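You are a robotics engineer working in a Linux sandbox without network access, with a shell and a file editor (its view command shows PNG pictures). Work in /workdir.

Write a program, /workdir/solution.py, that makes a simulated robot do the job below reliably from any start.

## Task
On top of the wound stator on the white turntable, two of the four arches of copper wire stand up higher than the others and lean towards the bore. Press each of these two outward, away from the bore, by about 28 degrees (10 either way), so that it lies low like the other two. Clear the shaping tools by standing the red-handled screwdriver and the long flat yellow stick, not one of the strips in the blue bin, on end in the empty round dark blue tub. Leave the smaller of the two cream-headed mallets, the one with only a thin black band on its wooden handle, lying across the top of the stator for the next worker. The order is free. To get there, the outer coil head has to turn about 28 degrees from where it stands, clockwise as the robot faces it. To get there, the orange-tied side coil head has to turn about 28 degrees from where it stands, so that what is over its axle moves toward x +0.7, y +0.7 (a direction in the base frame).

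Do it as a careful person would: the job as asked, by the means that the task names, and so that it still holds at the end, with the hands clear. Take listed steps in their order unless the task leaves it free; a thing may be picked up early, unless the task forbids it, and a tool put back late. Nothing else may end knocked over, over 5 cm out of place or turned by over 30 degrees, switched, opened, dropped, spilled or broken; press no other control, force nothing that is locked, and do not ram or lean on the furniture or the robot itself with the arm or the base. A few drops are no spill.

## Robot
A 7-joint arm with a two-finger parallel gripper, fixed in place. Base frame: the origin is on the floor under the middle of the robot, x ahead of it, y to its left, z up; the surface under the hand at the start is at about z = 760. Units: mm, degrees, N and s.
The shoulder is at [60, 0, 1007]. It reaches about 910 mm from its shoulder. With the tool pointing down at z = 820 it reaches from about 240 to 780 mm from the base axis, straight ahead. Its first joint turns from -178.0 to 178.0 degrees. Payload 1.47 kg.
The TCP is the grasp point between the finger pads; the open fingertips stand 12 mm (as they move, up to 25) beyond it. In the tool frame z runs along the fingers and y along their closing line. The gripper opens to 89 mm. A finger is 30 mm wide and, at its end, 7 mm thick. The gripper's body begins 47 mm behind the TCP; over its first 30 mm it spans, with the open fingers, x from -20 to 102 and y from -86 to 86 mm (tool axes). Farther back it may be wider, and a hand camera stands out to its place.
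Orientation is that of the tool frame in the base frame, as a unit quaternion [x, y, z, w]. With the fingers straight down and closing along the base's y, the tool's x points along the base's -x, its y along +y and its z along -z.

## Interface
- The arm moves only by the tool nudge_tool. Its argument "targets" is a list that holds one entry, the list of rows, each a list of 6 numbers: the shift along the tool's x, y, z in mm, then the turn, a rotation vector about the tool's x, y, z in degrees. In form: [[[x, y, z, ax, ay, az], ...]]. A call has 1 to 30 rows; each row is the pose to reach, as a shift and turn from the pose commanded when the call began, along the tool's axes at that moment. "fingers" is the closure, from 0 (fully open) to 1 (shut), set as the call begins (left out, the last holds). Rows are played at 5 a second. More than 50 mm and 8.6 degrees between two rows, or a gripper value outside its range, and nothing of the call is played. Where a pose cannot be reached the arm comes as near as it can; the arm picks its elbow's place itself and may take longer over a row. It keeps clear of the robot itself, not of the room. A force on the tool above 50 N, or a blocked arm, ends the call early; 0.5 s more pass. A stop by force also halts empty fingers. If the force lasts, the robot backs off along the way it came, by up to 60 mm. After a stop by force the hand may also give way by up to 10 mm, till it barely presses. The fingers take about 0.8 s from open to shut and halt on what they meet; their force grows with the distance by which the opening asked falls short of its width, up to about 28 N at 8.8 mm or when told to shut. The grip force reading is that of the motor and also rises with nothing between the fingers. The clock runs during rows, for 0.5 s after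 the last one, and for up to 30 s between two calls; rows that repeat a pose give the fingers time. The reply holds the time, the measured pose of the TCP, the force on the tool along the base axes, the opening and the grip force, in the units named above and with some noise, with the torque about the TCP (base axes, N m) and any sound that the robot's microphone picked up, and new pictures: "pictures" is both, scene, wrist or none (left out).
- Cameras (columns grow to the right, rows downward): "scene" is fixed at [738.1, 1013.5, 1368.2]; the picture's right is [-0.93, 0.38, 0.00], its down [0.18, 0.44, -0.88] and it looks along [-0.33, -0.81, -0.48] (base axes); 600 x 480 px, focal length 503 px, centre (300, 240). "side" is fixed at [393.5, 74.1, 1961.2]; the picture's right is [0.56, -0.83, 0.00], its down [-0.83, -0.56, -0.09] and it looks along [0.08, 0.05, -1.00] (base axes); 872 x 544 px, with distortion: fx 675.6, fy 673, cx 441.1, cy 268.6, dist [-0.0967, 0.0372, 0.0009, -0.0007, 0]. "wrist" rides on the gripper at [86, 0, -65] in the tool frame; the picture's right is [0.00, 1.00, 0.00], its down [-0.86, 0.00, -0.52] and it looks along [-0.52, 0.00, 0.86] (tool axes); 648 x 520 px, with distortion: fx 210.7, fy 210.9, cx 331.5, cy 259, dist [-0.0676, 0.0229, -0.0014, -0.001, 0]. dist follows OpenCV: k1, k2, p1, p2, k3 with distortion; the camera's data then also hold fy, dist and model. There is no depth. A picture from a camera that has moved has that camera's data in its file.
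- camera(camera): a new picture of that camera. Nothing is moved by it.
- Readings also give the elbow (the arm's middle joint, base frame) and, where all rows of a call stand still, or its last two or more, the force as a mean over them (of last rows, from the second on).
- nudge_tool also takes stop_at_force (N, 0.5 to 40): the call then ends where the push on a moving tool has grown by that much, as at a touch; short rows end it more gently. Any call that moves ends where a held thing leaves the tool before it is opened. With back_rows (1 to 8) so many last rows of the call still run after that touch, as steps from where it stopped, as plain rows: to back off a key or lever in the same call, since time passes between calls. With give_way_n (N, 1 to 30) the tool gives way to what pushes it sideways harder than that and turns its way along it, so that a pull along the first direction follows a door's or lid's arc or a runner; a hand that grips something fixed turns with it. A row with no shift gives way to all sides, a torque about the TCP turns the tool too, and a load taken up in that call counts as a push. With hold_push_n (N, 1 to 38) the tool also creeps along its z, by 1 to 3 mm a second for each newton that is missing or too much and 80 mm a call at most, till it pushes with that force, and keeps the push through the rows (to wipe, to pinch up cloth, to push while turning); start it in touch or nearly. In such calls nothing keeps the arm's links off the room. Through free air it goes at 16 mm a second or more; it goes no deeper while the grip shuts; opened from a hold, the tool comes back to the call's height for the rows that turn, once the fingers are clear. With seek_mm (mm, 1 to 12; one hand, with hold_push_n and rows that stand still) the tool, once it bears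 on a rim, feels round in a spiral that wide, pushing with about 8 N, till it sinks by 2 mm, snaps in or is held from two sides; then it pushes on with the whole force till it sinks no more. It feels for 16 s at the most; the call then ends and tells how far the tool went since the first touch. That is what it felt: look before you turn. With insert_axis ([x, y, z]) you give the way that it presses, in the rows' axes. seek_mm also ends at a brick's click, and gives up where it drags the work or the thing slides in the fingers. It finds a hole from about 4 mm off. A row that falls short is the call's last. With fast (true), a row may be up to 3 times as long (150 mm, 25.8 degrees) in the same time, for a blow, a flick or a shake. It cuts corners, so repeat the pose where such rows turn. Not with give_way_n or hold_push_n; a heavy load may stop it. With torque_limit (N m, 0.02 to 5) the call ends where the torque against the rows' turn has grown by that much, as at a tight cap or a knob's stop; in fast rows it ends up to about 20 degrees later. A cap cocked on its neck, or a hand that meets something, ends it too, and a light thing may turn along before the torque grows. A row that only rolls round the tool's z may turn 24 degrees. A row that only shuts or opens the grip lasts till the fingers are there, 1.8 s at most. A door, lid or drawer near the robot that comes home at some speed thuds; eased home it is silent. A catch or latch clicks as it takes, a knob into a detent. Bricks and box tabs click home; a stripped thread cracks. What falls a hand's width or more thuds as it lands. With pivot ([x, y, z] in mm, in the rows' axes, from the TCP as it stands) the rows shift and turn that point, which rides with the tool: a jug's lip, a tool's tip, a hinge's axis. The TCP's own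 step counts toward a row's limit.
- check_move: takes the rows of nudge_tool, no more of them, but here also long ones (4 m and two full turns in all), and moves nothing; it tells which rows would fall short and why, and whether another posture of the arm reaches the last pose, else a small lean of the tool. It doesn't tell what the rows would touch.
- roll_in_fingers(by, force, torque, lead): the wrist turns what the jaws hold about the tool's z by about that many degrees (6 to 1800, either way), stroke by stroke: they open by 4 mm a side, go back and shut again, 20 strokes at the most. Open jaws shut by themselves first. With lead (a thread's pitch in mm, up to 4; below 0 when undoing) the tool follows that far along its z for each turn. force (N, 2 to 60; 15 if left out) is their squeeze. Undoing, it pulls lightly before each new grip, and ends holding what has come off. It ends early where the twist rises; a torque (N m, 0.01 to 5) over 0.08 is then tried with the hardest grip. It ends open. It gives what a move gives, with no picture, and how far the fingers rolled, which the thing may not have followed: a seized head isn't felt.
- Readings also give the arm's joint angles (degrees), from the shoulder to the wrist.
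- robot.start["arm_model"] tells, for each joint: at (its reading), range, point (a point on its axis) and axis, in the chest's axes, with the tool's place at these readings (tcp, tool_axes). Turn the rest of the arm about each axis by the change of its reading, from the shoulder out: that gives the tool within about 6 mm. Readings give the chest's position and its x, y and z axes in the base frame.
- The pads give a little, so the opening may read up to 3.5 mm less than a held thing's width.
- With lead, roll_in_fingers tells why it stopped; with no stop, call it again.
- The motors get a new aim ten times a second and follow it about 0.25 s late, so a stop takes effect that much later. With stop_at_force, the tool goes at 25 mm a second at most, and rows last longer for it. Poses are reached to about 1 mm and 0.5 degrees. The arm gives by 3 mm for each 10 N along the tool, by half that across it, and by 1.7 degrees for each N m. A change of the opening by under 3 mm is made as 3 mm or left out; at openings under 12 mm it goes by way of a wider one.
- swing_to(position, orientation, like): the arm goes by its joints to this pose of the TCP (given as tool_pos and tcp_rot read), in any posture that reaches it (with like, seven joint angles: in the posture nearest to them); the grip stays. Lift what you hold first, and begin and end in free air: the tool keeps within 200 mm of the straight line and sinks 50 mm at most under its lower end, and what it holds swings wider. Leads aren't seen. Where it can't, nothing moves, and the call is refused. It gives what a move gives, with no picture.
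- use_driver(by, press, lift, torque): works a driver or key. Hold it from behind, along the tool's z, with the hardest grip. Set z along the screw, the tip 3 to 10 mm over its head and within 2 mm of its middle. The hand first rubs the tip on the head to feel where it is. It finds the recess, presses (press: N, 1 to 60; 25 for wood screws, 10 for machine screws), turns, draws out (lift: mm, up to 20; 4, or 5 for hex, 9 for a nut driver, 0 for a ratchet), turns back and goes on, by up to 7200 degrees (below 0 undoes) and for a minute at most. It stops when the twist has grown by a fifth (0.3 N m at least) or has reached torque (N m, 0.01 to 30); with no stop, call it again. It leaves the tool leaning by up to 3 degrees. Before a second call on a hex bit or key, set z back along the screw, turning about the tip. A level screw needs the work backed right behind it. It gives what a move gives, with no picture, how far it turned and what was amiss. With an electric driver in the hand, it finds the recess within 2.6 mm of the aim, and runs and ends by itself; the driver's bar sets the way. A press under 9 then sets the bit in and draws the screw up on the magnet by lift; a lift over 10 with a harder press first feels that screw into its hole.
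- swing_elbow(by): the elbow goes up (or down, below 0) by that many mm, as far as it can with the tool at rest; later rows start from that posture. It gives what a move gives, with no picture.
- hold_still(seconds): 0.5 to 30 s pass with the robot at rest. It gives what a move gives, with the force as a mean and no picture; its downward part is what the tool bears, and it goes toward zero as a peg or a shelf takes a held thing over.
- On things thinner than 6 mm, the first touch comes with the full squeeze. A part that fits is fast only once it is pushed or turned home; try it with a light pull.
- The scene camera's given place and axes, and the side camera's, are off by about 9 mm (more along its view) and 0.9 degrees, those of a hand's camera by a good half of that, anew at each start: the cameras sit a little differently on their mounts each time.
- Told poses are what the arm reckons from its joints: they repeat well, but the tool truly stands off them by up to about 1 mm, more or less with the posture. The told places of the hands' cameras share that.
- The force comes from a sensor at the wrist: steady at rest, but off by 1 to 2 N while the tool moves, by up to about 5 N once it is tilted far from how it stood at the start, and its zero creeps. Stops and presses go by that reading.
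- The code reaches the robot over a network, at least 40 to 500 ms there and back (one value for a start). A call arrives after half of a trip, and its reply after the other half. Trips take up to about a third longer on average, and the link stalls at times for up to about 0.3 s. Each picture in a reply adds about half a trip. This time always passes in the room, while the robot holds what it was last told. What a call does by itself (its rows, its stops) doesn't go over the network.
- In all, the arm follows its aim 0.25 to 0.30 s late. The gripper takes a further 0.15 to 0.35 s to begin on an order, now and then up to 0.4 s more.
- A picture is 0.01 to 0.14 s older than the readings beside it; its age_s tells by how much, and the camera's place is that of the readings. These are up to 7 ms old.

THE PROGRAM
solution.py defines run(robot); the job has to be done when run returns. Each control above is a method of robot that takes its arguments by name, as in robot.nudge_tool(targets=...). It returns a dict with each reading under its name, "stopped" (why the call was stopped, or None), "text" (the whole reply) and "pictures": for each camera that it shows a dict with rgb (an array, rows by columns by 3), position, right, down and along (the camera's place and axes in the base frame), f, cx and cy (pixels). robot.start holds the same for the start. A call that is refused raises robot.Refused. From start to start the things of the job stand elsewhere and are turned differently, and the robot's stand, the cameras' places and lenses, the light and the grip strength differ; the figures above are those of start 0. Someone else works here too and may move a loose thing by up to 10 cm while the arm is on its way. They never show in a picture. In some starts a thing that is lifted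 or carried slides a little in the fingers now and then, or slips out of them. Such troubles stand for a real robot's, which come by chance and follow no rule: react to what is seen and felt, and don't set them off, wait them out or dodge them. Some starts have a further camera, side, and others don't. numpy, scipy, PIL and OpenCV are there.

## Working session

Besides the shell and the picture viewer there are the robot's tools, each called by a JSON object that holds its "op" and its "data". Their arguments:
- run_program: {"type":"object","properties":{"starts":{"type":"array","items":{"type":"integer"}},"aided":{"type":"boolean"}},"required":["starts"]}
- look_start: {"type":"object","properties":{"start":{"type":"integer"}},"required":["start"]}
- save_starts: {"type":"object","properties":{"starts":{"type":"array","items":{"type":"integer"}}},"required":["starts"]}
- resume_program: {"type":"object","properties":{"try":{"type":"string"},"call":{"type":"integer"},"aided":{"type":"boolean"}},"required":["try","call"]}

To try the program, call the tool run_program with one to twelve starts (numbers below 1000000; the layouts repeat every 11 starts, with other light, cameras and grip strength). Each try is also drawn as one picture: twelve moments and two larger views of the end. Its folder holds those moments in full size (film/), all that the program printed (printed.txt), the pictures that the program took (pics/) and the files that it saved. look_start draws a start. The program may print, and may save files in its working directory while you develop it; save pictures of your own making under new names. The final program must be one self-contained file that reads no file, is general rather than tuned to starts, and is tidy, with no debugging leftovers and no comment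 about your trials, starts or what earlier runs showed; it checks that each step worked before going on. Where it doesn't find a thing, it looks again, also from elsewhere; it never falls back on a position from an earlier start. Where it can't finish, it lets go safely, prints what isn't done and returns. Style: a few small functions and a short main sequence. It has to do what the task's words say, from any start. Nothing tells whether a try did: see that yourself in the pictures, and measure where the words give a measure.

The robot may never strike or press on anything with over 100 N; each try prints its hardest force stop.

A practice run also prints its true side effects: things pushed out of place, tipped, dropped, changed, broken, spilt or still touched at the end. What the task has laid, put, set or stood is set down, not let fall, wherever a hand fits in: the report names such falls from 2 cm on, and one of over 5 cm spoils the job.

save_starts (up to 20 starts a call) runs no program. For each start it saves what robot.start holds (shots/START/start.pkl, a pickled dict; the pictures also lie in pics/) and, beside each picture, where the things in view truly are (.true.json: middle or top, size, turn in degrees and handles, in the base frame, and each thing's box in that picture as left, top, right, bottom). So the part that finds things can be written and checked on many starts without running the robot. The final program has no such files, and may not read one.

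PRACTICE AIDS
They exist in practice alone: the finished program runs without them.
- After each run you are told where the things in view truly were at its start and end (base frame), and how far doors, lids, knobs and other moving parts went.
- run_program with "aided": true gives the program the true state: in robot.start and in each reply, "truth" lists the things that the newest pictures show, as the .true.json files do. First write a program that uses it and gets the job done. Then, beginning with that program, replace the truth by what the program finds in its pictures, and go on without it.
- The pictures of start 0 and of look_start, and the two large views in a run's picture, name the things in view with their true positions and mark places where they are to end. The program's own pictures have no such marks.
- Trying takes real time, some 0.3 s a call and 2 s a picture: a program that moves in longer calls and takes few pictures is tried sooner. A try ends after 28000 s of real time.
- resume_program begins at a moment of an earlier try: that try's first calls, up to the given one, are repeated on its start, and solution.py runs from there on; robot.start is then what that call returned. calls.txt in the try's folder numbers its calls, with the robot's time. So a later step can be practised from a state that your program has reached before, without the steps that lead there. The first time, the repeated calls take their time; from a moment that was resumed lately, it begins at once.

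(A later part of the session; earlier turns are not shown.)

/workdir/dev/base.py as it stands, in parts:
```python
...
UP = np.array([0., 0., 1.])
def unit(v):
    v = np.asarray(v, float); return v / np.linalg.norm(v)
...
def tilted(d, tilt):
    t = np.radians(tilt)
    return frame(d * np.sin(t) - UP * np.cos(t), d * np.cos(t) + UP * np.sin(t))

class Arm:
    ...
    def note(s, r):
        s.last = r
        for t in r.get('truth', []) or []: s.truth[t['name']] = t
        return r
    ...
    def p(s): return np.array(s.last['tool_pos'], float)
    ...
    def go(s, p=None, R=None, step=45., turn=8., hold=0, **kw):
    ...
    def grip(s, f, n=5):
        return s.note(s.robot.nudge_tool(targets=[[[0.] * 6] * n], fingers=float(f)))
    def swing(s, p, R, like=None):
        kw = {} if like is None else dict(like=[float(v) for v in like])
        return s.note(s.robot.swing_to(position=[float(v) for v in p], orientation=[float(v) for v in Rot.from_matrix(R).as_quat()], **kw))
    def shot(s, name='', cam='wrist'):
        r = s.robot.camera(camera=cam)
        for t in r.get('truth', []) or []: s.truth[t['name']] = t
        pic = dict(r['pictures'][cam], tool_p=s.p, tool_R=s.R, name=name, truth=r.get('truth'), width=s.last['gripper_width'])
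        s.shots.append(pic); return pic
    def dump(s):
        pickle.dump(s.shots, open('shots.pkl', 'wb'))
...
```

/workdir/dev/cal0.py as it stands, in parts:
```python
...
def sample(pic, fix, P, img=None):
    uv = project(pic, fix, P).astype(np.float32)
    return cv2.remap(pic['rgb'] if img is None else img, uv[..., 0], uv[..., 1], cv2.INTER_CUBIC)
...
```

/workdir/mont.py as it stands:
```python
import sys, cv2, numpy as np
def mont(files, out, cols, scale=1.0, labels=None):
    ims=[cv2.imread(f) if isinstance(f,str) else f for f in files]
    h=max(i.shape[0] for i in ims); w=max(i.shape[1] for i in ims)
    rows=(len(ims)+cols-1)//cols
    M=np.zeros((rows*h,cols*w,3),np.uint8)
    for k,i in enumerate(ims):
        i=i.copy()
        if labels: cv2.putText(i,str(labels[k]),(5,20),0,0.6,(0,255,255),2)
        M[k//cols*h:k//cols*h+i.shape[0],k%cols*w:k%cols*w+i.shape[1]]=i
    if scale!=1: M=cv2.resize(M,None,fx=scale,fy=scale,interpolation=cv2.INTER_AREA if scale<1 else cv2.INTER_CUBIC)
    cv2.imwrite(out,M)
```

View /workdir/v/a.png

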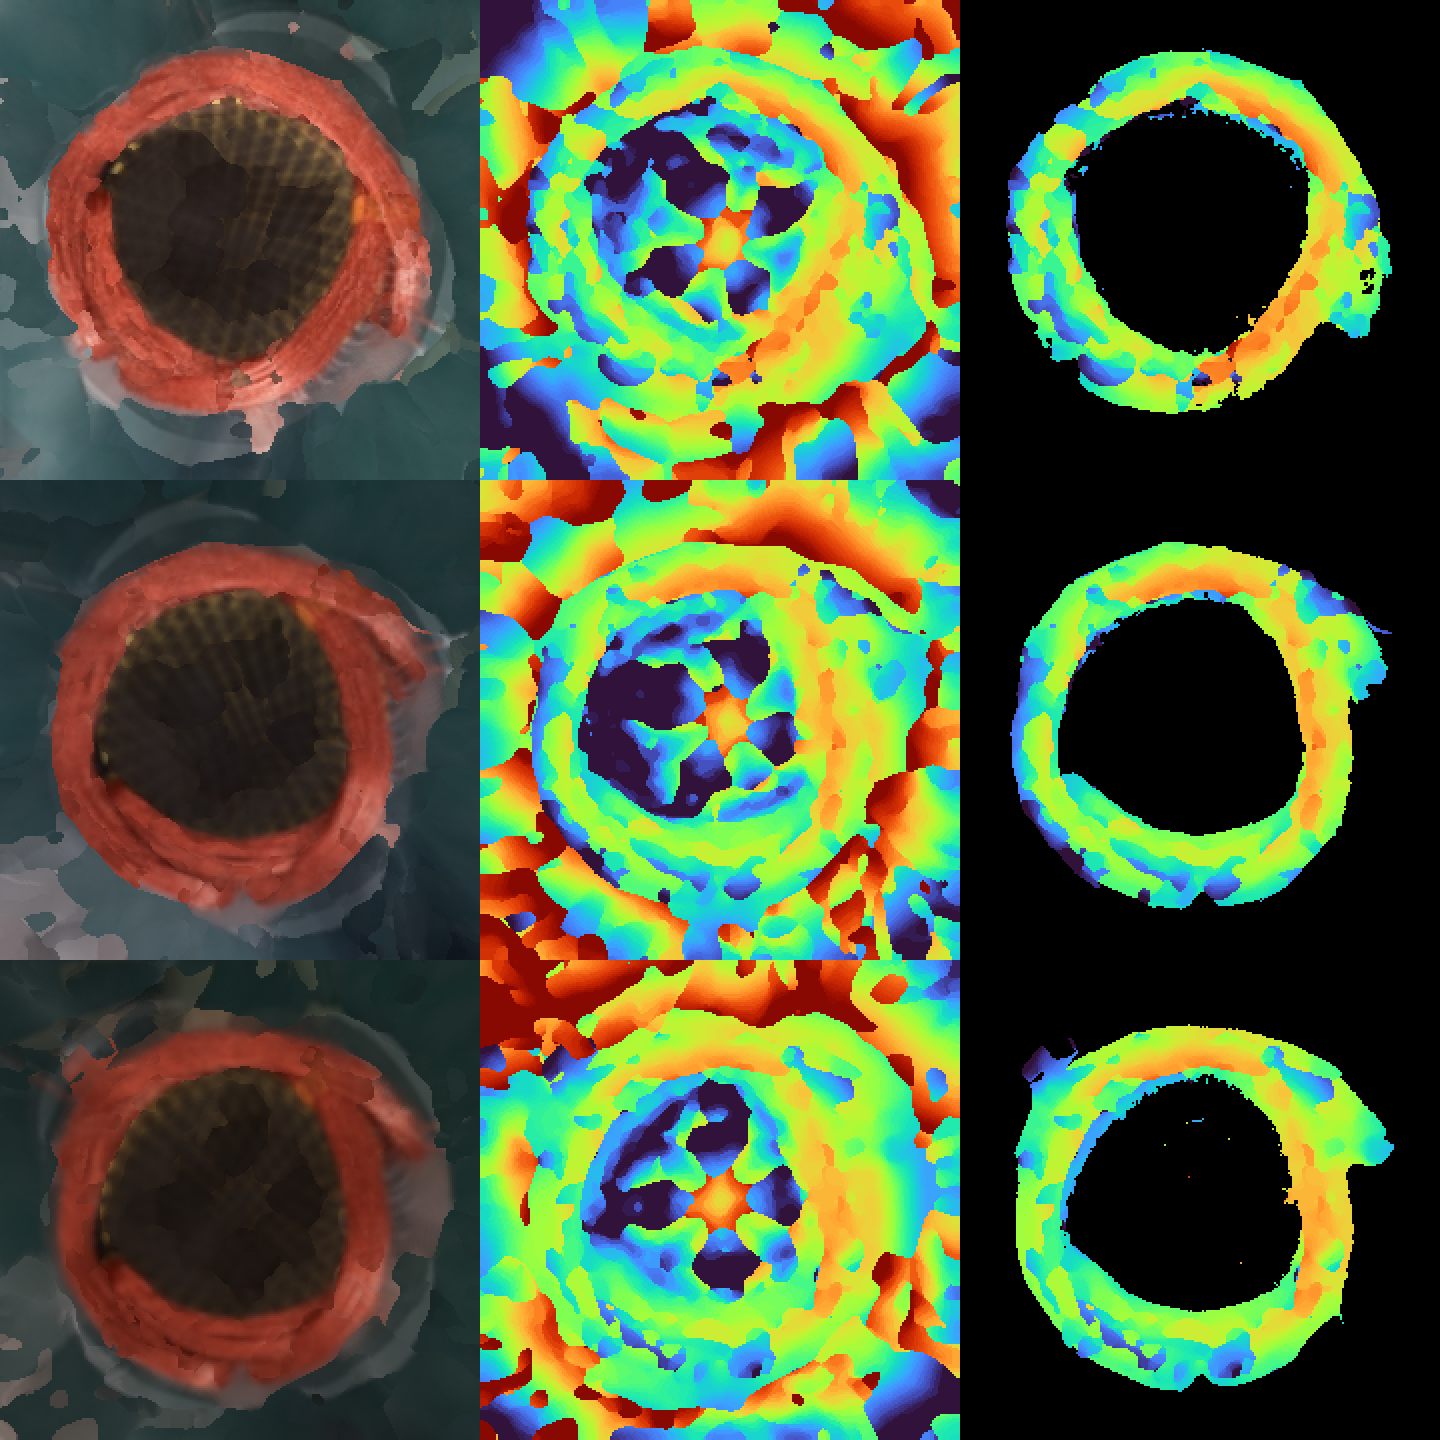

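```bash
cd /workdir; cat >> dev/base.py <<'E'
    def log(s, *a):
        r = s.last
        with open('log.txt', 'a') as f:
            print(*a, 't', r['t'], 'p', r['tool_pos'], 'F', r['ft_force'], 'T', r['wrist_torque'], 'w', r['gripper_width'], 'ff', r['finger_force'], 'q', r['joint angles'], 'stop', r['stopped'], file=f)
def bearing(v): return np.degrees(np.arctan2(v[1], v[0]))
def wrap(a): return (a + 180) % 360 - 180
E
cat > dev/e3.py <<'E'
def run(robot):
    a = Arm(robot)
    T = a.truth
    S = (np.array(T['orange-tied side coil head']['pivot']) + np.array(T['untied side coil head']['pivot'])) / 2 * [1, 1, 0]
    b = bearing(S)
    a.go(a.p * [1, 1, 0] + UP * 1220, fingers=1.)
    def ang(): 
        a.shot(); return [T[n]['now'] for n in ('outer coil head', 'orange-tied side coil head', 'inner coil head', 'untied side coil head')]
    for n in ('orange-tied side coil head', 'outer coil head'):
        e = unit((np.array(T[n]['pivot']) - S) * [1, 1, 0])
        x = e if abs(wrap(bearing(e) - b)) < 90 else -e
        R = tilted(x, 0)
        a.swing(S + UP * 1100, R, like=[b, 0, 0, 100, 0, 80, -wrap(bearing(x) - b)]); a.log('swing')
        a.go(S + UP * 995, R, hold=2); a.log('in')
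        for r in range(14, 42, 3):
            a.go(S + e * r + UP * 995, R, hold=2); a.log(n[:5], r, round(float((a.p - S) @ e), 1), round(float(np.dot(a.last['ft_force'], e)), 1), ang())
            if T[n]['now'] > -1: break
        a.go(S + UP * 995, R, hold=2); a.log('back', ang())
        a.go(S + UP * 1030, R)
    for n in ('outer coil head', 'orange-tied side coil head', 'inner coil head', 'untied side coil head'):
        e = unit((np.array(T[n]['pivot']) - S) * [1, 1, 0])
        a.go(S + 58 * e + UP * 1020, R)
        a.go(S + 58 * e + UP * 985, R, step=2, stop_at_force=2.); a.log('top', n, ang())
        a.go(S + 58 * e + UP * 1020, R)
    a.go(S + UP * 1100, R)
    a.dump()
E
cat dev/base.py dev/e3.py > solution.py
```

```text
(no output)
```

{"op": "run_program", "data": {"starts": [0], "aided": true}}

```text
start 0: the program ran to its end; ended at 60 s after 68 calls; force stops 0; side effects: none; picture: runs/004_start0/film.png
truly, at the start (base frame, mm): outer coil head middle [551.0, 68.0, 971.0], turned to -28.0 degrees (shut -30.0, open 14.0); orange-tied side coil head middle [544.0, 124.0, 973.0], turned to -28.0 degrees (shut -30.0, open 14.0); red screwdriver middle [394.0, 444.0, 769.0], turned 2.0 degrees; dark blue tub middle [462.0, 310.0, 803.0], turned 91.0 degrees; yellow slot stick middle [536.0, 488.0, 769.0], turned -85.0 degrees; small nylon mallet middle [571.0, -104.0, 774.0], turned -154.0 degrees; wound stator middle [518.0, 98.0, 872.0], turned -135.0 degrees; inner coil head middle [488.0, 132.0, 964.0], turned to -0.0 degrees (shut -30.0, open 36.0); untied side coil head middle [488.0, 68.0, 964.0], turned to -0.0 degrees (shut -30.0, open 14.0)
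truly, at the end (base frame, mm): outer coil head middle [561.0, 76.0, 971.0], turned to -27.4 degrees (shut -30.0, open 14.0); orange-tied side coil head middle [555.0, 132.0, 973.0], turned to -27.7 degrees (shut -30.0, open 14.0); red screwdriver middle [394.0, 444.0, 769.0], turned 2.0 degrees; dark blue tub middle [462.0, 310.0, 803.0], turned 91.0 degrees; yellow slot stick middle [536.0, 488.0, 769.0], turned -85.0 degrees; small nylon mallet middle [571.0, -104.0, 774.0], turned -154.0 degrees; wound stator middle [528.0, 106.0, 872.0], turned -136.0 degrees; untied side coil head middle [498.0, 77.0, 964.0], turned to -0.2 degrees (shut -30.0, open 14.0); inner coil head middle [499.0, 141.0, 964.0], turned to -0.1 degrees (shut -30.0, open 36.0); turntable middle [520.0, 100.0, 776.0], turned to -1.0 degrees (shut 0.0, open 360.0); turntable base middle [520.0, 100.0, 765.0], turned -90.0 degrees; insulation paper strip middle [697.0, 66.0, 760.0], its own corners [[702.0, 121.0, 760.0], [685.0, 12.0, 760.0], [691.0, 11.0, 760.0], [709.0, 120.0, 760.0]], 100% lying open; thread offcut middle [340.0, 77.0, 761.0]; nylon shaping mandrel middle [776.0, 233.0, 832.0], turned -90.0 degrees; bent paper strip middle [622.0, 279.0, 760.0], its own corners [[601.0, 296.0, 760.0], [619.0, 239.0, 760.0], [627.0, 242.0, 760.0], [648.0, 302.0, 760.0]], 100% lying open; insulation paper strip middle [482.0, -99.0, 760.0], its own corners [[426.0, -83.0, 760.0], [425.0, -92.0, 760.0], [538.0, -115.0, 760.0], [540.0, -106.0, 760.0]], 100% lying open
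truly, parts that move: outer coil head turns from -30 (shut) to 14 (open) degrees: -28 at the start, -28 to -27.4 on the way, -27.4 at the end; orange-tied side coil head turns from -30 (shut) to 14 (open) degrees: -28 at the start, -28 to -27.7 on the way, -27.7 at the end; inner coil head turns from -30 (shut) to 36 (open) degrees: -0 at the start, -0.1 to -0 on the way, -0.1 at the end; untied side coil head turns from -30 (shut) to 14 (open) degrees: -0 at the start, -0.2 to -0 on the way, -0.2 at the end; turntable turns from 0 (shut) to 360 (open) degrees: 0 at the start, -2 to 0.9 on the way, -1 at the end
```

```bash
cd /workdir; d=$(ls -d runs/* | tail -1); sed 's/ w .* stop/ stop/' $d/log.txt
```

```text
swing t 4.5 p [519.7, 99.4, 1099.7] F [0.2, 0.3, 0.2] T [-0.05, 0.04, 0.01] stop None
in t 6.1 p [520.4, 100.6, 995.0] F [-0.4, 0.1, -0.6] T [-0.01, -0.05, 0.01] stop None
orang 14 14.4 -0.0 [-28.0, -28.0, -0.0, -0.0] t 7.3 p [530.4, 110.0, 995.2] F [-0.1, 0.1, 0.2] T [-0.03, 0.0, -0.01] stop None
orang 17 16.0 -0.3 [-28.0, -28.0, -0.0, -0.0] t 8.7 p [531.3, 111.3, 994.9] F [-0.2, -0.2, -0.1] T [0.03, -0.03, 0.0] stop None
orang 20 20.2 0.2 [-28.0, -28.0, -0.0, -0.0] t 10.1 p [534.2, 114.4, 995.1] F [0.1, 0.2, -0.3] T [-0.03, 0.02, 0.0] stop None
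orang 23 22.7 -1.5 [-28.0, -28.0, -0.0, -0.0] t 11.5 p [536.1, 116.0, 994.9] F [-1.9, -0.2, -0.5] T [0.0, 0.04, 0.01] stop None
orang 26 22.9 -9.9 [-27.9, -28.0, -0.0, -0.0] t 12.8 p [536.6, 115.8, 994.9] F [-8.6, -5.4, 1.9] T [-0.02, 0.09, -0.01] stop None
orang 29 23.2 -23.3 [-27.9, -27.9, -0.0, -0.1] t 14.2 p [537.4, 115.4, 995.0] F [-19.1, -13.9, 4.9] T [-0.09, 0.13, -0.03] stop None
orang 32 36.1 -13.2 [-27.8, -27.8, -0.0, -0.1] t 15.5 p [545.6, 125.5, 994.6] F [-10.2, -8.5, 2.5] T [-0.11, 0.1, -0.03] stop None
orang 35 36.3 -9.2 [-27.7, -27.8, -0.0, -0.1] t 16.9 p [545.5, 125.8, 994.7] F [-6.3, -6.7, -0.3] T [-0.06, 0.02, -0.04] stop None
orang 38 36.4 -11.6 [-27.7, -27.7, -0.0, -0.1] t 18.2 p [545.5, 126.0, 994.8] F [-8.6, -7.8, 0.5] T [-0.07, 0.05, -0.04] stop None
orang 41 36.6 -24.0 [-27.6, -27.7, -0.0, -0.1] t 19.6 p [547.0, 124.8, 995.0] F [-18.7, -15.2, 6.4] T [-0.16, 0.11, -0.06] stop None
back [-27.6, -27.7, -0.0, -0.1] t 21.0 p [524.9, 109.1, 995.5] F [0.5, -0.3, -0.2] T [0.05, 0.09, 0.0] stop None
swing t 24.0 p [520.1, 100.3, 1100.3] F [0.2, -0.1, -0.6] T [0.02, 0.03, -0.01] stop None
in t 25.6 p [520.2, 99.2, 994.3] F [-0.4, 0.1, -0.5] T [-0.01, -0.05, 0.0] stop None
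outer 14 13.7 -0.3 [-27.6, -27.7, -0.0, -0.1] t 26.9 p [532.9, 95.4, 995.5] F [-0.2, 0.3, -0.4] T [-0.05, -0.02, -0.01] stop None
outer 17 16.5 -0.2 [-27.6, -27.7, -0.0, -0.1] t 28.2 p [534.9, 92.8, 994.6] F [-0.1, 0.2, -0.2] T [-0.03, -0.01, 0.0] stop None
outer 20 20.5 -0.3 [-27.6, -27.7, -0.0, -0.1] t 29.6 p [539.2, 92.7, 995.1] F [-0.3, 0.0, -0.5] T [-0.01, -0.04, 0.0] stop None
outer 23 22.8 -0.2 [-27.6, -27.7, -0.0, -0.1] t 30.9 p [541.0, 91.0, 995.2] F [-0.2, 0.1, -0.3] T [-0.01, -0.03, 0.0] stop None
outer 26 26.4 0.1 [-27.6, -27.7, -0.0, -0.1] t 32.3 p [544.3, 89.8, 995.3] F [0.1, 0.0, 0.0] T [0.0, 0.02, 0.0] stop None
outer 29 28.4 -0.1 [-27.6, -27.7, -0.0, -0.1] t 33.6 p [546.2, 89.0, 995.3] F [-0.1, 0.0, -0.4] T [-0.01, -0.01, 0.0] stop None
outer 32 32.2 -0.3 [-27.6, -27.7, -0.0, -0.1] t 35.0 p [549.7, 87.6, 994.2] F [-0.4, -0.1, -0.3] T [0.01, -0.06, 0.0] stop None
outer 35 35.3 -0.2 [-27.6, -27.7, -0.0, -0.1] t 36.4 p [552.5, 86.3, 995.3] F [-0.3, -0.1, -0.5] T [0.01, -0.03, 0.0] stop None
outer 38 37.9 -0.2 [-27.6, -27.7, -0.0, -0.1] t 37.7 p [554.9, 85.2, 995.1] F [-0.2, 0.0, -0.1] T [0.0, -0.03, 0.01] stop None
outer 41 40.2 -3.0 [-27.6, -27.7, -0.0, -0.2] t 39.1 p [557.1, 84.5, 995.0] F [-2.9, 0.8, 0.1] T [0.01, -0.03, -0.02] stop None
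back [-27.6, -27.7, -0.1, -0.2] t 40.4 p [521.1, 99.5, 994.3] F [-0.1, -0.2, 0.0] T [0.03, -0.01, 0.01] stop None
top outer coil head [-27.5, -27.7, -0.1, -0.2] t 44.3 p [572.8, 76.6, 1013.7] F [-0.4, 0.0, 0.6] T [0.0, -0.02, 0.0] stopped in row 6: the force on the tool changed by as much as was asked; the commanded pose now lies on the row's line, as far along as the tool got
top orange-tied side coil head [-27.5, -27.7, -0.1, -0.2] t 47.6 p [562.9, 139.9, 1016.8] F [-0.4, -0.1, 0.2] T [0.0, 0.01, 0.0] stopped in row 4: the force on the tool changed by as much as was asked; the commanded pose now lies on the row's line, as far along as the tool got
top inner coil head [-27.4, -27.7, -0.1, -0.2] t 52.8 p [495.7, 152.5, 1000.1] F [-0.1, -0.5, 0.3] T [0.06, -0.01, 0.01] stopped in row 12: the force on the tool changed by as much as was asked; the commanded pose now lies on the row's line, as far along as the tool got
top untied side coil head [-27.4, -27.7, -0.1, -0.2] t 58.1 p [483.2, 56.1, 999.6] F [0.0, 0.0, 0.4] T [0.0, -0.03, 0.0] stopped in row 12: the force on the tool changed by as much as was asked; the commanded pose now lies on the row's line, as far along as the tool got
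```

```bash
cd /workdir; cat > dev/e4.py <<'E'
def run(robot):
    a = Arm(robot)
    T = a.truth
    S = (np.array(T['orange-tied side coil head']['pivot']) + np.array(T['untied side coil head']['pivot'])) / 2 * [1, 1, 0]
    b = bearing(S)
    a.go(a.p * [1, 1, 0] + UP * 1220, fingers=1.)
    def ang(): 
        a.shot(); return [T[n]['now'] for n in ('outer coil head', 'orange-tied side coil head', 'inner coil head', 'untied side coil head')], T['wound stator']['centre'], T['turntable']['now'] if 'turntable' in T else None
    for n, r0, out in (('orange-tied side coil head', 42, 0.7), ('outer coil head', 52, 0.9)):
        e = unit((np.array(T[n]['pivot']) - S) * [1, 1, 0])
        x = e if abs(wrap(bearing(e) - b)) < 90 else -e
        R = tilted(x, 0)
        a.swing(S + UP * 1100, R, like=[b, 0, 0, 100, 0, 80, -wrap(bearing(x) - b)]); a.log('swing')
        a.go(S + e * r0 + UP * 1025, R, hold=2); a.log('in')
        a.go(S + e * r0 + UP * 995, R, step=2, stop_at_force=2.); a.log('touch')
        for k in range(18):
            d = R.T @ (e * out - UP) * 2
            a.note(robot.nudge_tool(targets=[[[*map(float, d), 0., 0., 0.]] * 3]))
            F = np.array(a.last['ft_force'])
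            a.log(n[:5], k, 'r', round(float((a.p - S) @ e), 1), 'z', a.p[2], 'Fr', round(float(F @ e), 1), 'Fz', F[2], ang())
            if T[n]['now'] > -1 or a.last['stopped']: break
        a.go(a.p + UP * 40 - e * 5, R, hold=2); a.log('back', ang())
    for n in ('outer coil head', 'orange-tied side coil head', 'inner coil head', 'untied side coil head'):
        e = unit((np.array(T[n]['pivot']) - S) * [1, 1, 0])
        a.go(S + 58 * e + UP * 1025, R)
        a.go(S + 58 * e + UP * 985, R, step=2, stop_at_force=2.); a.log('top', n, ang())
        a.go(S + 58 * e + UP * 1025, R)
    a.go(S + UP * 1100, R)
    a.dump()
E
cat dev/base.py dev/e4.py > solution.py
```

```text
(no output)
```

{"op": "run_program", "data": {"starts": [0], "aided": true}}

```text
start 0: the program ran to its end; ended at 87 s after 98 calls; force stops 0; side effects: none; picture: runs/005_start0/film.png
truly, at the start (base frame, mm): outer coil head middle [551.0, 68.0, 971.0], turned to -28.0 degrees (shut -30.0, open 14.0); orange-tied side coil head middle [544.0, 124.0, 973.0], turned to -28.0 degrees (shut -30.0, open 14.0); red screwdriver middle [394.0, 444.0, 769.0], turned 2.0 degrees; dark blue tub middle [462.0, 310.0, 803.0], turned 91.0 degrees; yellow slot stick middle [536.0, 488.0, 769.0], turned -85.0 degrees; small nylon mallet middle [571.0, -104.0, 774.0], turned -154.0 degrees; wound stator middle [518.0, 98.0, 872.0], turned -135.0 degrees; inner coil head middle [488.0, 132.0, 964.0], turned to -0.0 degrees (shut -30.0, open 36.0); untied side coil head middle [488.0, 68.0, 964.0], turned to -0.0 degrees (shut -30.0, open 14.0)
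truly, at the end (base frame, mm): outer coil head middle [561.0, 62.0, 961.0], turned to 1.0 degrees (shut -30.0, open 14.0); orange-tied side coil head middle [550.0, 131.0, 968.0], turned to -10.3 degrees (shut -30.0, open 14.0); red screwdriver middle [394.0, 444.0, 769.0], turned 2.0 degrees; dark blue tub middle [462.0, 310.0, 803.0], turned 91.0 degrees; yellow slot stick middle [536.0, 488.0, 769.0], turned -85.0 degrees; small nylon mallet middle [571.0, -104.0, 774.0], turned -154.0 degrees; wound stator middle [519.0, 98.0, 872.0], turned -134.0 degrees; inner coil head middle [488.0, 131.0, 964.0], turned to -0.2 degrees (shut -30.0, open 36.0); untied side coil head middle [489.0, 67.0, 964.0], turned to -0.8 degrees (shut -30.0, open 14.0); turntable middle [520.0, 100.0, 776.0], turned to 1.4 degrees (shut 0.0, open 360.0); turntable base middle [520.0, 100.0, 765.0], turned -90.0 degrees; insulation paper strip middle [697.0, 66.0, 760.0], its own corners [[702.0, 121.0, 760.0], [685.0, 12.0, 760.0], [691.0, 11.0, 760.0], [709.0, 120.0, 760.0]], 100% lying open; thread offcut middle [340.0, 77.0, 761.0]; nylon shaping mandrel middle [776.0, 233.0, 832.0], turned -90.0 degrees; bent paper strip middle [622.0, 279.0, 760.0], its own corners [[601.0, 296.0, 760.0], [619.0, 239.0, 760.0], [627.0, 242.0, 760.0], [648.0, 302.0, 760.0]], 100% lying open; insulation paper strip middle [482.0, -99.0, 760.0], its own corners [[426.0, -83.0, 760.0], [425.0, -92.0, 760.0], [538.0, -115.0, 760.0], [540.0, -106.0, 760.0]], 100% lying open
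truly, parts that move: outer coil head turns from -30 (shut) to 14 (open) degrees: -28 at the start, -28 to 1 on the way, 1 at the end; orange-tied side coil head turns from -30 (shut) to 14 (open) degrees: -28 at the start, -28 to -10.3 on the way, -10.3 at the end; inner coil head turns from -30 (shut) to 36 (open) degrees: -0 at the start, -0.2 to -0 on the way, -0.2 at the end; untied side coil head turns from -30 (shut) to 14 (open) degrees: -0 at the start, -0.8 to -0 on the way, -0.8 at the end; turntable turns from 0 (shut) to 360 (open) degrees: 0 at the start, -3.4 to 5.8 on the way, 1.4 at the end
```

```bash
cd /workdir; d=$(ls -d runs/* | tail -1); sed -E 's/ w .* stop / stop /; /^(orang|outer) /s/ t [0-9.]+ p .* T / T /; s/stop None//' $d/log.txt | cut -c1-190
```

```text
swing t 4.7 p [519.7, 99.5, 1100.2] F [-0.2, 0.0, -0.2] T [0.0, -0.02, 0.01] 
in t 6.1 p [550.1, 129.9, 1024.7] F [-0.3, -0.1, -0.5] T [0.02, -0.03, 0.0] 
touch t 8.0 p [550.0, 130.3, 1016.8] F [0.0, -0.2, 0.6] T [0.01, 0.04, 0.01] stop stopped in row 6: the force on the tool changed by as much as was asked; the commanded pose now lies on the 
orang 0 r 43.5 z 1016.5 Fr -1.6 Fz 3.3 ([-27.9, -28.0, -0.0, -0.0], [518.0, 98.0, 872.0], -0.0) T [-0.03, 0.05, 0.0] 
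orang 1 r 44.7 z 1016.5 Fr -2.6 Fz 5.6 ([-27.9, -28.0, -0.0, -0.1], [518.0, 98.0, 872.0], -0.0) T [-0.05, 0.05, 0.0] 
orang 2 r 46.4 z 1016.2 Fr -3.8 Fz 8.1 ([-27.8, -27.9, -0.0, -0.1], [518.0, 98.0, 872.0], -0.0) T [-0.03, 0.08, 0.0] 
orang 3 r 47.2 z 1016.1 Fr -5.2 Fz 11.4 ([-27.7, -27.9, -0.0, -0.1], [518.0, 98.0, 872.0], -0.0) T [-0.04, 0.13, 0.0] 
orang 4 r 47.6 z 1016.1 Fr -7.6 Fz 15.0 ([-27.7, -27.9, -0.0, -0.1], [518.0, 98.0, 872.0], -0.1) T [-0.1, 0.21, 0.0] 
orang 5 r 49.1 z 1016.1 Fr -7.4 Fz 16.6 ([-27.6, -27.8, -0.0, -0.1], [518.0, 98.0, 872.0], -1.2) T [-0.17, 0.24, 0.01] 
orang 6 r 49.4 z 1016.1 Fr -10.1 Fz 19.9 ([-27.6, -27.7, -0.1, -0.2], [518.0, 98.0, 872.0], -1.6) T [-0.24, 0.34, 0.0] 
orang 7 r 51.9 z 1016.0 Fr -9.5 Fz 21.7 ([-27.5, -27.4, -0.1, -0.2], [518.0, 98.0, 872.0], -2.4) T [-0.28, 0.32, 0.01] 
orang 8 r 52.0 z 1015.9 Fr -12.8 Fz 25.2 ([-27.5, -27.4, -0.1, -0.2], [518.0, 98.0, 872.0], -2.4) T [-0.34, 0.41, -0.01] 
orang 9 r 52.4 z 1016.0 Fr -15.6 Fz 28.1 ([-27.4, -27.2, -0.1, -0.2], [518.0, 98.0, 872.0], -2.8) T [-0.41, 0.48, 0.0] 
orang 10 r 54.0 z 1014.9 Fr -16.0 Fz 30.0 ([-27.4, -25.6, -0.1, -0.2], [518.0, 98.0, 872.0], -3.0) T [-0.39, 0.48, -0.01] 
orang 11 r 55.8 z 1014.2 Fr -15.0 Fz 31.1 ([-27.3, -23.5, -0.1, -0.3], [518.0, 98.0, 872.0], -3.1) T [-0.48, 0.48, -0.02] 
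orang 12 r 58.0 z 1013.0 Fr -14.4 Fz 32.2 ([-27.2, -20.9, -0.1, -0.3], [518.0, 98.0, 872.0], -3.3) T [-0.45, 0.5, 0.0] 
orang 13 r 59.5 z 1011.7 Fr -13.9 Fz 33.6 ([-27.2, -18.3, -0.1, -0.3], [518.0, 98.0, 872.0], -3.3) T [-0.48, 0.53, 0.0] 
orang 14 r 61.6 z 1010.8 Fr -13.5 Fz 34.5 ([-26.9, -16.3, -0.1, -0.3], [518.0, 98.0, 872.0], -3.4) T [-0.47, 0.51, 0.01] 
orang 15 r 62.9 z 1009.7 Fr -12.9 Fz 34.9 ([-26.5, -14.2, -0.1, -0.3], [518.0, 98.0, 872.0], -3.4) T [-0.46, 0.45, 0.0] 
orang 16 r 64.6 z 1008.4 Fr -13.6 Fz 36.6 ([-26.4, -12.0, -0.1, -0.4], [518.0, 98.0, 872.0], -3.4) T [-0.45, 0.45, -0.01] 
orang 17 r 65.8 z 1007.3 Fr -14.9 Fz 38.2 ([-26.3, -10.4, -0.1, -0.4], [518.0, 98.0, 872.0], -3.4) T [-0.47, 0.54, -0.02] 
back ([-26.3, -10.4, -0.1, -0.4], [518.0, 98.0, 872.0], 1.0) t 33.6 p [563.8, 143.7, 1020.1] F [0.2, 0.0, -0.5] T [0.01, 0.05, 0.01] 
swing t 36.3 p [519.7, 99.5, 1100.6] F [0.0, 0.0, -0.3] T [0.0, 0.01, 0.01] 
in t 37.9 p [557.8, 64.3, 1024.1] F [-0.3, -0.2, -0.3] T [0.02, -0.03, 0.0] 
touch t 40.1 p [557.8, 64.0, 1013.3] F [0.1, -0.2, -0.3] T [0.03, 0.03, 0.01] stop stopped in row 8: the force on the tool changed by as much as was asked; the commanded pose now lies on the
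outer 0 r 53.3 z 1012.8 Fr -0.7 Fz 2.8 ([-24.6, -10.4, -0.1, -0.4], [518.0, 98.0, 872.0], 1.1) T [0.03, 0.04, 0.01] 
outer 1 r 54.9 z 1012.7 Fr -2.1 Fz 4.3 ([-24.1, -10.5, -0.1, -0.5], [518.0, 98.0, 872.0], 1.2) T [0.05, 0.02, 0.0] 
outer 2 r 56.4 z 1012.3 Fr -3.4 Fz 7.0 ([-23.4, -10.5, -0.1, -0.5], [518.0, 98.0, 872.0], 1.9) T [0.03, -0.02, 0.0] 
outer 3 r 58.7 z 1010.9 Fr -2.0 Fz 7.7 ([-20.0, -10.5, -0.1, -0.5], [518.0, 98.0, 872.0], 2.0) T [0.04, 0.02, 0.0] 
outer 4 r 60.1 z 1010.0 Fr -2.1 Fz 8.4 ([-18.2, -10.5, -0.1, -0.6], [518.0, 98.0, 872.0], 2.1) T [0.01, 0.03, 0.0] 
outer 5 r 62.5 z 1008.0 Fr -0.4 Fz 8.6 ([-14.4, -10.5, -0.1, -0.6], [518.0, 98.0, 872.0], 2.5) T [0.07, -0.02, -0.01] 
outer 6 r 63.5 z 1007.3 Fr -2.5 Fz 10.9 ([-13.2, -10.5, -0.1, -0.6], [518.0, 98.0, 872.0], 2.6) T [0.08, 0.04, 0.0] 
outer 7 r 65.1 z 1005.9 Fr -4.5 Fz 12.7 ([-10.7, -10.5, -0.1, -0.7], [518.0, 98.0, 872.0], 2.8) T [0.07, 0.06, 0.01] 
outer 8 r 66.0 z 1005.2 Fr -5.3 Fz 13.6 ([-9.2, -10.5, -0.2, -0.7], [518.0, 98.0, 872.0], 3.2) T [0.16, 0.11, 0.01] 
outer 9 r 67.3 z 1004.0 Fr -6.6 Fz 15.4 ([-7.5, -10.5, -0.2, -0.7], [518.0, 98.0, 872.0], 3.3) T [0.22, 0.11, 0.01] 
outer 10 r 68.6 z 1003.6 Fr -7.6 Fz 17.0 ([-6.9, -10.4, -0.2, -0.7], [518.0, 98.0, 872.0], 4.1) T [0.18, 0.14, 0.0] 
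outer 11 r 70.2 z 1003.2 Fr -8.4 Fz 19.4 ([-5.9, -10.4, -0.2, -0.7], [518.0, 98.0, 872.0], 4.4) T [0.19, 0.22, 0.0] 
outer 12 r 71.5 z 1002.6 Fr -9.7 Fz 21.5 ([-5.2, -10.4, -0.2, -0.8], [519.0, 98.0, 872.0], 4.5) T [0.18, 0.21, 0.0] 
outer 13 r 73.0 z 1002.0 Fr -10.8 Fz 23.7 ([-4.2, -10.4, -0.2, -0.8], [519.0, 98.0, 872.0], 4.8) T [0.23, 0.28, 0.0] 
outer 14 r 74.9 z 1001.0 Fr -11.3 Fz 25.5 ([-3.0, -10.4, -0.2, -0.8], [519.0, 98.0, 872.0], 5.3) T [0.29, 0.27, 0.0] 
outer 15 r 76.4 z 1000.1 Fr -12.1 Fz 26.6 ([-1.5, -10.4, -0.2, -0.8], [519.0, 98.0, 872.0], 5.5) T [0.31, 0.36, 0.0] 
outer 16 r 77.9 z 998.5 Fr -12.4 Fz 27.4 ([1.0, -10.3, -0.2, -0.8], [519.0, 98.0, 872.0], 5.8) T [0.33, 0.35, 0.02] 
back ([1.0, -10.3, -0.2, -0.8], [519.0, 98.0, 872.0], 1.5) t 64.4 p [575.9, 47.2, 1019.9] F [-0.3, -0.1, -0.5] T [0.01, -0.05, 0.01] 
top outer coil head ([1.0, -10.3, -0.2, -0.8], [519.0, 98.0, 872.0], 1.6) t 69.0 p [563.3, 61.1, 998.5] F [-0.7, 0.2, -0.1] T [-0.01, -0.07, 0.01] stop stopped in row 16: the force on the to
top orange-tied side coil head ([1.0, -10.3, -0.2, -0.8], [519.0, 98.0, 872.0], 1.5) t 73.8 p [561.5, 141.4, 1007.7] F [-1.7, -1.2, 0.4] T [0.05, -0.04, 0.01] stop stopped in row 11: the for
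top inner coil head ([1.0, -10.3, -0.2, -0.8], [519.0, 98.0, 872.0], 1.4) t 79.6 p [478.7, 140.1, 1000.1] F [-0.4, 0.0, 0.2] T [0.0, -0.01, 0.0] stop stopped in row 15: the force on the tool
top untied side coil head ([1.0, -10.3, -0.2, -0.8], [519.0, 98.0, 872.0], 1.4) t 85.2 p [480.3, 57.8, 1001.3] F [-0.2, -0.2, 0.1] T [0.05, -0.01, 0.0] stop stopped in row 15: the force on t
```

```bash
cd /workdir; cat > dev/e5.py <<'E'
def run(robot):
    a = Arm(robot)
    T = a.truth
    S = (np.array(T['orange-tied side coil head']['pivot']) + np.array(T['untied side coil head']['pivot'])) / 2 * [1, 1, 0]
    b = bearing(S)
    a.go(a.p * [1, 1, 0] + UP * 1220)
    cam = robot.start['pictures']['scene']
    P = cam['position'] + cam['along'] * 720; P[2] = 1020
    v = unit((cam['position'] - P) * [1, 1, 0])
    a.swing(P + UP * 100, tilted(v, 0), like=[bearing(P), 0, 0, 100, 0, 80, 0]); a.go(P, tilted(v, 0), hold=2)
    for f in (0, 0.5, 0.6, 0.7, 1.):
        a.grip(f); a.log('grip', f)
        if f != 0.6: a.shot('front%.1f' % f, 'scene')
    a.go(P, tilted(np.cross(v, UP), 0), hold=2); a.shot('side', 'scene')
    a.go(P + UP * 100)
    def ang(): 
        a.shot(); return [T[n]['now'] for n in ('outer coil head', 'orange-tied side coil head', 'inner coil head', 'untied side coil head')], T['wound stator']['centre'], T['turntable']['now'] if 'turntable' in T else None
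    def push(d, n=3): a.note(robot.nudge_tool(targets=[[[*map(float, a.R.T @ d), 0., 0., 0.]] * n]))
    for n, r0, out in (('outer coil head', 52, 0.7), ('orange-tied side coil head', 42, 0.7)):
        e = unit((np.array(T[n]['pivot']) - S) * [1, 1, 0])
        x = e if abs(wrap(bearing(e) - b)) < 90 else -e
        R = tilted(x, 0)
        a.swing(S + UP * 1100, R, like=[b, 0, 0, 100, 0, 80, -wrap(bearing(x) - b)]); a.log('swing')
        a.go(S + e * r0 + UP * 1025, R, hold=2); a.log('in')
        a.go(S + e * r0 + UP * 995, R, step=2, stop_at_force=2.); a.log('touch')
        for k in range(14):
            push((e * out - UP) * 3)
            F = np.array(a.last['ft_force'])
            a.log(n[:5], k, 'r', round(float((a.p - S) @ e), 1), 'z', a.p[2], 'Fr', round(float(F @ e), 1), 'Fz', F[2], ang())
            if T[n]['now'] > -1 or a.last['stopped']: break
        push(UP * 15 - e * 8); push(UP * 30); a.log('back', ang())
    a.go(S + UP * 1100, R)
    a.dump()
E
cat dev/base.py dev/e5.py > solution.py
```

```text
(no output)
```

{"op": "run_program", "data": {"starts": [1], "aided": true}}

```text
start 1: the program ran to its end; ended at 75 s after 78 calls; force stops 0; side effects: none; picture: runs/006_start1/film.png
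truly, at the start (base frame, mm): outer coil head middle [501.0, 118.0, 971.0], turned to -28.0 degrees (shut -30.0, open 14.0); orange-tied side coil head middle [494.0, 174.0, 973.0], turned to -28.0 degrees (shut -30.0, open 14.0); red screwdriver middle [311.0, 441.0, 769.0], turned -123.0 degrees; dark blue tub middle [453.0, 377.0, 803.0], turned -88.0 degrees; yellow slot stick middle [486.0, 538.0, 769.0], turned -85.0 degrees; small nylon mallet middle [521.0, -54.0, 774.0], turned -154.0 degrees; wound stator middle [468.0, 148.0, 872.0], turned -135.0 degrees; untied side coil head middle [438.0, 118.0, 964.0], turned to -0.0 degrees (shut -30.0, open 14.0); inner coil head middle [438.0, 182.0, 964.0], turned to -0.0 degrees (shut -30.0, open 36.0); insulation paper strip middle [432.0, -49.0, 760.0], its own corners [[376.0, -33.0, 760.0], [375.0, -42.0, 760.0], [488.0, -65.0, 760.0], [490.0, -56.0, 760.0]], 100% lying open; turntable middle [470.0, 150.0, 776.0], turned to 0.0 degrees (shut 0.0, open 360.0); turntable base middle [470.0, 150.0, 765.0], turned -90.0 degrees; thread offcut middle [290.0, 127.0, 761.0]
truly, at the end (base frame, mm): outer coil head middle [509.0, 111.0, 961.0], turned to 1.8 degrees (shut -30.0, open 14.0); orange-tied side coil head middle [503.0, 183.0, 962.0], turned to 2.7 degrees (shut -30.0, open 14.0); red screwdriver middle [311.0, 441.0, 769.0], turned -123.0 degrees; dark blue tub middle [453.0, 377.0, 803.0], turned -88.0 degrees; yellow slot stick middle [486.0, 538.0, 769.0], turned -85.0 degrees; small nylon mallet middle [521.0, -54.0, 774.0], turned -154.0 degrees; wound stator middle [468.0, 148.0, 872.0], turned -135.0 degrees; inner coil head middle [439.0, 182.0, 964.0], turned to -0.2 degrees (shut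 -30.0, open 36.0); untied side coil head middle [438.0, 118.0, 964.0], turned to -0.2 degrees (shut -30.0, open 14.0); turntable middle [470.0, 150.0, 776.0], turned to -0.2 degrees (shut 0.0, open 360.0); turntable base middle [470.0, 150.0, 765.0], turned -90.0 degrees; insulation paper strip middle [647.0, 116.0, 760.0], its own corners [[652.0, 171.0, 760.0], [635.0, 62.0, 760.0], [641.0, 61.0, 760.0], [659.0, 170.0, 760.0]], 100% lying open; thread offcut middle [290.0, 127.0, 761.0]; nylon shaping mandrel middle [726.0, 283.0, 832.0], turned -90.0 degrees; bent paper strip middle [572.0, 329.0, 760.0], its own corners [[551.0, 346.0, 760.0], [569.0, 289.0, 760.0], [577.0, 292.0, 760.0], [598.0, 352.0, 760.0]], 100% lying open; insulation paper strip middle [432.0, -49.0, 760.0], its own corners [[376.0, -33.0, 760.0], [375.0, -42.0, 760.0], [488.0, -65.0, 760.0], [490.0, -56.0, 760.0]], 100% lying open
truly, parts that move: outer coil head turns from -30 (shut) to 14 (open) degrees: -28 at the start, -28 to 1.8 on the way, 1.8 at the end; orange-tied side coil head turns from -30 (shut) to 14 (open) degrees: -28 at the start, -28 to 2.7 on the way, 2.7 at the end; untied side coil head turns from -30 (shut) to 14 (open) degrees: -0 at the start, -0.3 to -0 on the way, -0.2 at the end; inner coil head turns from -30 (shut) to 36 (open) degrees: -0 at the start, -0.2 to -0 on the way, -0.2 at the end; turntable turns from 0 (shut) to 360 (open) degrees: 0 at the start, -2 to 3.7 on the way, -0.2 at the end; long-nose pliers handle turns from 0 (shut) to 32 (open) degrees: 0 at the start, 0 to 0 on the way, 0 at the end
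```

```bash
cd /workdir; d=$(ls -d runs/* | tail -1); grep grip $d/log.txt | sed -E 's/ t .* w / w /; s/ q .*//'; grep -v grip $d/log.txt | sed -E 's/ w .* stop / stop /; /^(orang|outer) /s/ t [0-9.]+ p .*//; s/stop None//' | cut -c1-150
cat > dev/hand.py <<'E'
import sys; sys.path.insert(0,'dev'); sys.path.insert(0,'.')
from cal0 import *
from mont import mont
S=[s for s in pickle.load(open(sys.argv[1]+'/shots.pkl','rb')) if 'dist' not in s]
ims=[]
for s in S:
    s.update(dist=np.zeros(5), fy=s['f'])
    u,z=np.meshgrid(np.arange(-150,150,.75),np.arange(-300,50,.75))
    ax=0 if s['name']=='side' else 1
    P=s['tool_p']+u[...,None]*s['tool_R'][:,ax]+z[...,None]*s['tool_R'][:,2]
    im=np.ascontiguousarray(sample(s,np.zeros(6),P)[...,::-1])
    for k in range(-150,151,25):
        cv2.line(im,(int((k+150)/.75),0),(int((k+150)/.75),999),(0,0,255) if k==0 else (0,160,0),1)
    for k in range(-300,51,25):
        cv2.line(im,(0,int((k+300)/.75)),(999,int((k+300)/.75)),(0,0,255) if k==0 else (0,160,0),1)
    ims.append(im)
mont(ims,'v/a.png',5,labels=[s['name'] for s in S])
E
python3 dev/hand.py $d
```

```text
grip 0 w 88.7 ff 0.1
grip 0.5 w 44.7 ff 0.0
grip 0.6 w 35.7 ff 0.1
grip 0.7 w 26.7 ff 0.0
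grip 1.0 w 0.0 ff 22.8
swing t 23.9 p [469.5, 150.6, 1099.9] F [0.2, 0.3, 0.1] T [-0.05, 0.04, 0.0] 
in t 25.6 p [508.0, 113.7, 1025.1] F [0.1, 0.0, 0.2] T [0.0, 0.01, 0.0] 
touch t 27.7 p [508.0, 114.0, 1014.5] F [0.1, -0.2, 0.6] T [0.01, 0.04, 0.0] stop stopped in row 8: the force on the tool changed by as much as was as
outer 0 r 53.7 z 1014.0 Fr -2.0 Fz 5.0 ([-27.7, -28.0, -0.0, -0.0], [468.0, 148.0, 872.0], 0.1)
outer 1 r 55.5 z 1013.7 Fr -4.6 Fz 9.3 ([-27.2, -28.0, -0.0, -0.1], [468.0, 148.0, 872.0], 0.4)
outer 2 r 56.7 z 1013.4 Fr -5.6 Fz 13.5 ([-26.1, -28.0, -0.0, -0.1], [468.0, 148.0, 872.0], 0.9)
outer 3 r 58.3 z 1012.6 Fr -7.2 Fz 16.1 ([-24.3, -28.0, -0.0, -0.1], [468.0, 148.0, 872.0], 2.1)
outer 4 r 59.3 z 1012.1 Fr -9.2 Fz 20.0 ([-23.0, -27.9, -0.0, -0.1], [468.0, 148.0, 872.0], 2.7)
outer 5 r 62.3 z 1010.2 Fr -7.9 Fz 20.8 ([-18.6, -27.9, -0.0, -0.2], [468.0, 148.0, 872.0], 2.9)
outer 6 r 67.3 z 1006.5 Fr -4.1 Fz 19.4 ([-11.6, -27.9, -0.1, -0.2], [468.0, 148.0, 872.0], 2.6)
outer 7 r 69.7 z 1004.1 Fr -2.9 Fz 19.2 ([-7.4, -27.9, -0.1, -0.2], [468.0, 148.0, 872.0], 2.4)
outer 8 r 70.9 z 1003.0 Fr -5.9 Fz 22.9 ([-5.7, -27.9, -0.1, -0.3], [468.0, 147.0, 872.0], 2.4)
outer 9 r 71.8 z 1002.0 Fr -8.4 Fz 26.0 ([-4.2, -27.8, -0.1, -0.3], [468.0, 147.0, 872.0], 2.6)
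outer 10 r 72.8 z 1000.6 Fr -9.7 Fz 28.2 ([-2.2, -27.8, -0.1, -0.3], [468.0, 147.0, 872.0], 2.8)
outer 11 r 74.9 z 997.9 Fr -10.5 Fz 29.2 ([1.7, -27.8, -0.1, -0.3], [468.0, 147.0, 872.0], 3.7)
back ([1.7, -27.8, -0.1, -0.3], [468.0, 148.0, 872.0], -1.6) t 47.1 p [520.5, 101.4, 1023.5] F [0.1, -0.2, 0.0] T [0.03, 0.01, -0.01] 
swing t 49.7 p [470.5, 150.3, 1100.0] F [0.2, -0.1, 0.0] T [0.01, 0.0, 0.0] 
in t 51.2 p [500.0, 179.0, 1025.0] F [0.1, 0.0, -0.2] T [0.0, 0.02, 0.0] 
touch t 53.1 p [500.3, 178.8, 1016.9] F [0.3, -0.1, 0.8] T [0.02, 0.03, 0.0] stop stopped in row 7: the force on the tool changed by as much as was as
orang 0 r 43.1 z 1016.5 Fr -2.3 Fz 4.7 ([1.7, -27.8, -0.1, -0.3], [468.0, 148.0, 872.0], -1.7)
orang 1 r 45.4 z 1016.6 Fr -3.0 Fz 9.1 ([1.7, -27.7, -0.1, -0.3], [468.0, 148.0, 872.0], -1.7)
orang 2 r 47.0 z 1016.3 Fr -6.5 Fz 13.5 ([1.7, -27.7, -0.1, -0.3], [468.0, 148.0, 872.0], -1.7)
orang 3 r 48.8 z 1016.1 Fr -8.0 Fz 16.4 ([1.8, -27.5, -0.1, -0.3], [468.0, 148.0, 872.0], -1.7)
orang 4 r 49.3 z 1016.0 Fr -12.2 Fz 22.0 ([1.8, -27.4, -0.1, -0.3], [468.0, 148.0, 872.0], -1.8)
orang 5 r 52.3 z 1014.9 Fr -11.4 Fz 25.5 ([1.8, -24.4, -0.1, -0.3], [468.0, 148.0, 872.0], -2.0)
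orang 6 r 55.8 z 1012.8 Fr -8.6 Fz 25.6 ([1.8, -20.0, -0.1, -0.2], [468.0, 148.0, 872.0], -1.9)
orang 7 r 59.8 z 1010.1 Fr -5.6 Fz 24.6 ([1.8, -14.6, -0.1, -0.2], [468.0, 148.0, 872.0], -1.9)
orang 8 r 61.9 z 1008.5 Fr -6.7 Fz 26.1 ([1.8, -11.4, -0.2, -0.2], [468.0, 148.0, 872.0], -1.9)
orang 9 r 63.7 z 1006.6 Fr -8.1 Fz 28.2 ([1.8, -8.6, -0.2, -0.2], [468.0, 148.0, 872.0], -1.9)
orang 10 r 65.9 z 1004.5 Fr -8.2 Fz 30.1 ([1.8, -5.2, -0.2, -0.2], [468.0, 148.0, 872.0], -2.0)
orang 11 r 67.8 z 1002.2 Fr -8.7 Fz 30.8 ([1.8, -2.0, -0.2, -0.2], [468.0, 148.0, 872.0], -2.0)
orang 12 r 70.2 z 998.9 Fr -7.9 Fz 29.9 ([1.8, 2.6, -0.2, -0.2], [468.0, 148.0, 872.0], -2.0)
back ([1.8, 2.7, -0.2, -0.2], [468.0, 148.0, 872.0], -0.2) t 73.9 p [514.8, 192.0, 1023.1] F [0.1, 0.1, 0.0] T [-0.02, 0.01, 0.0] 
```

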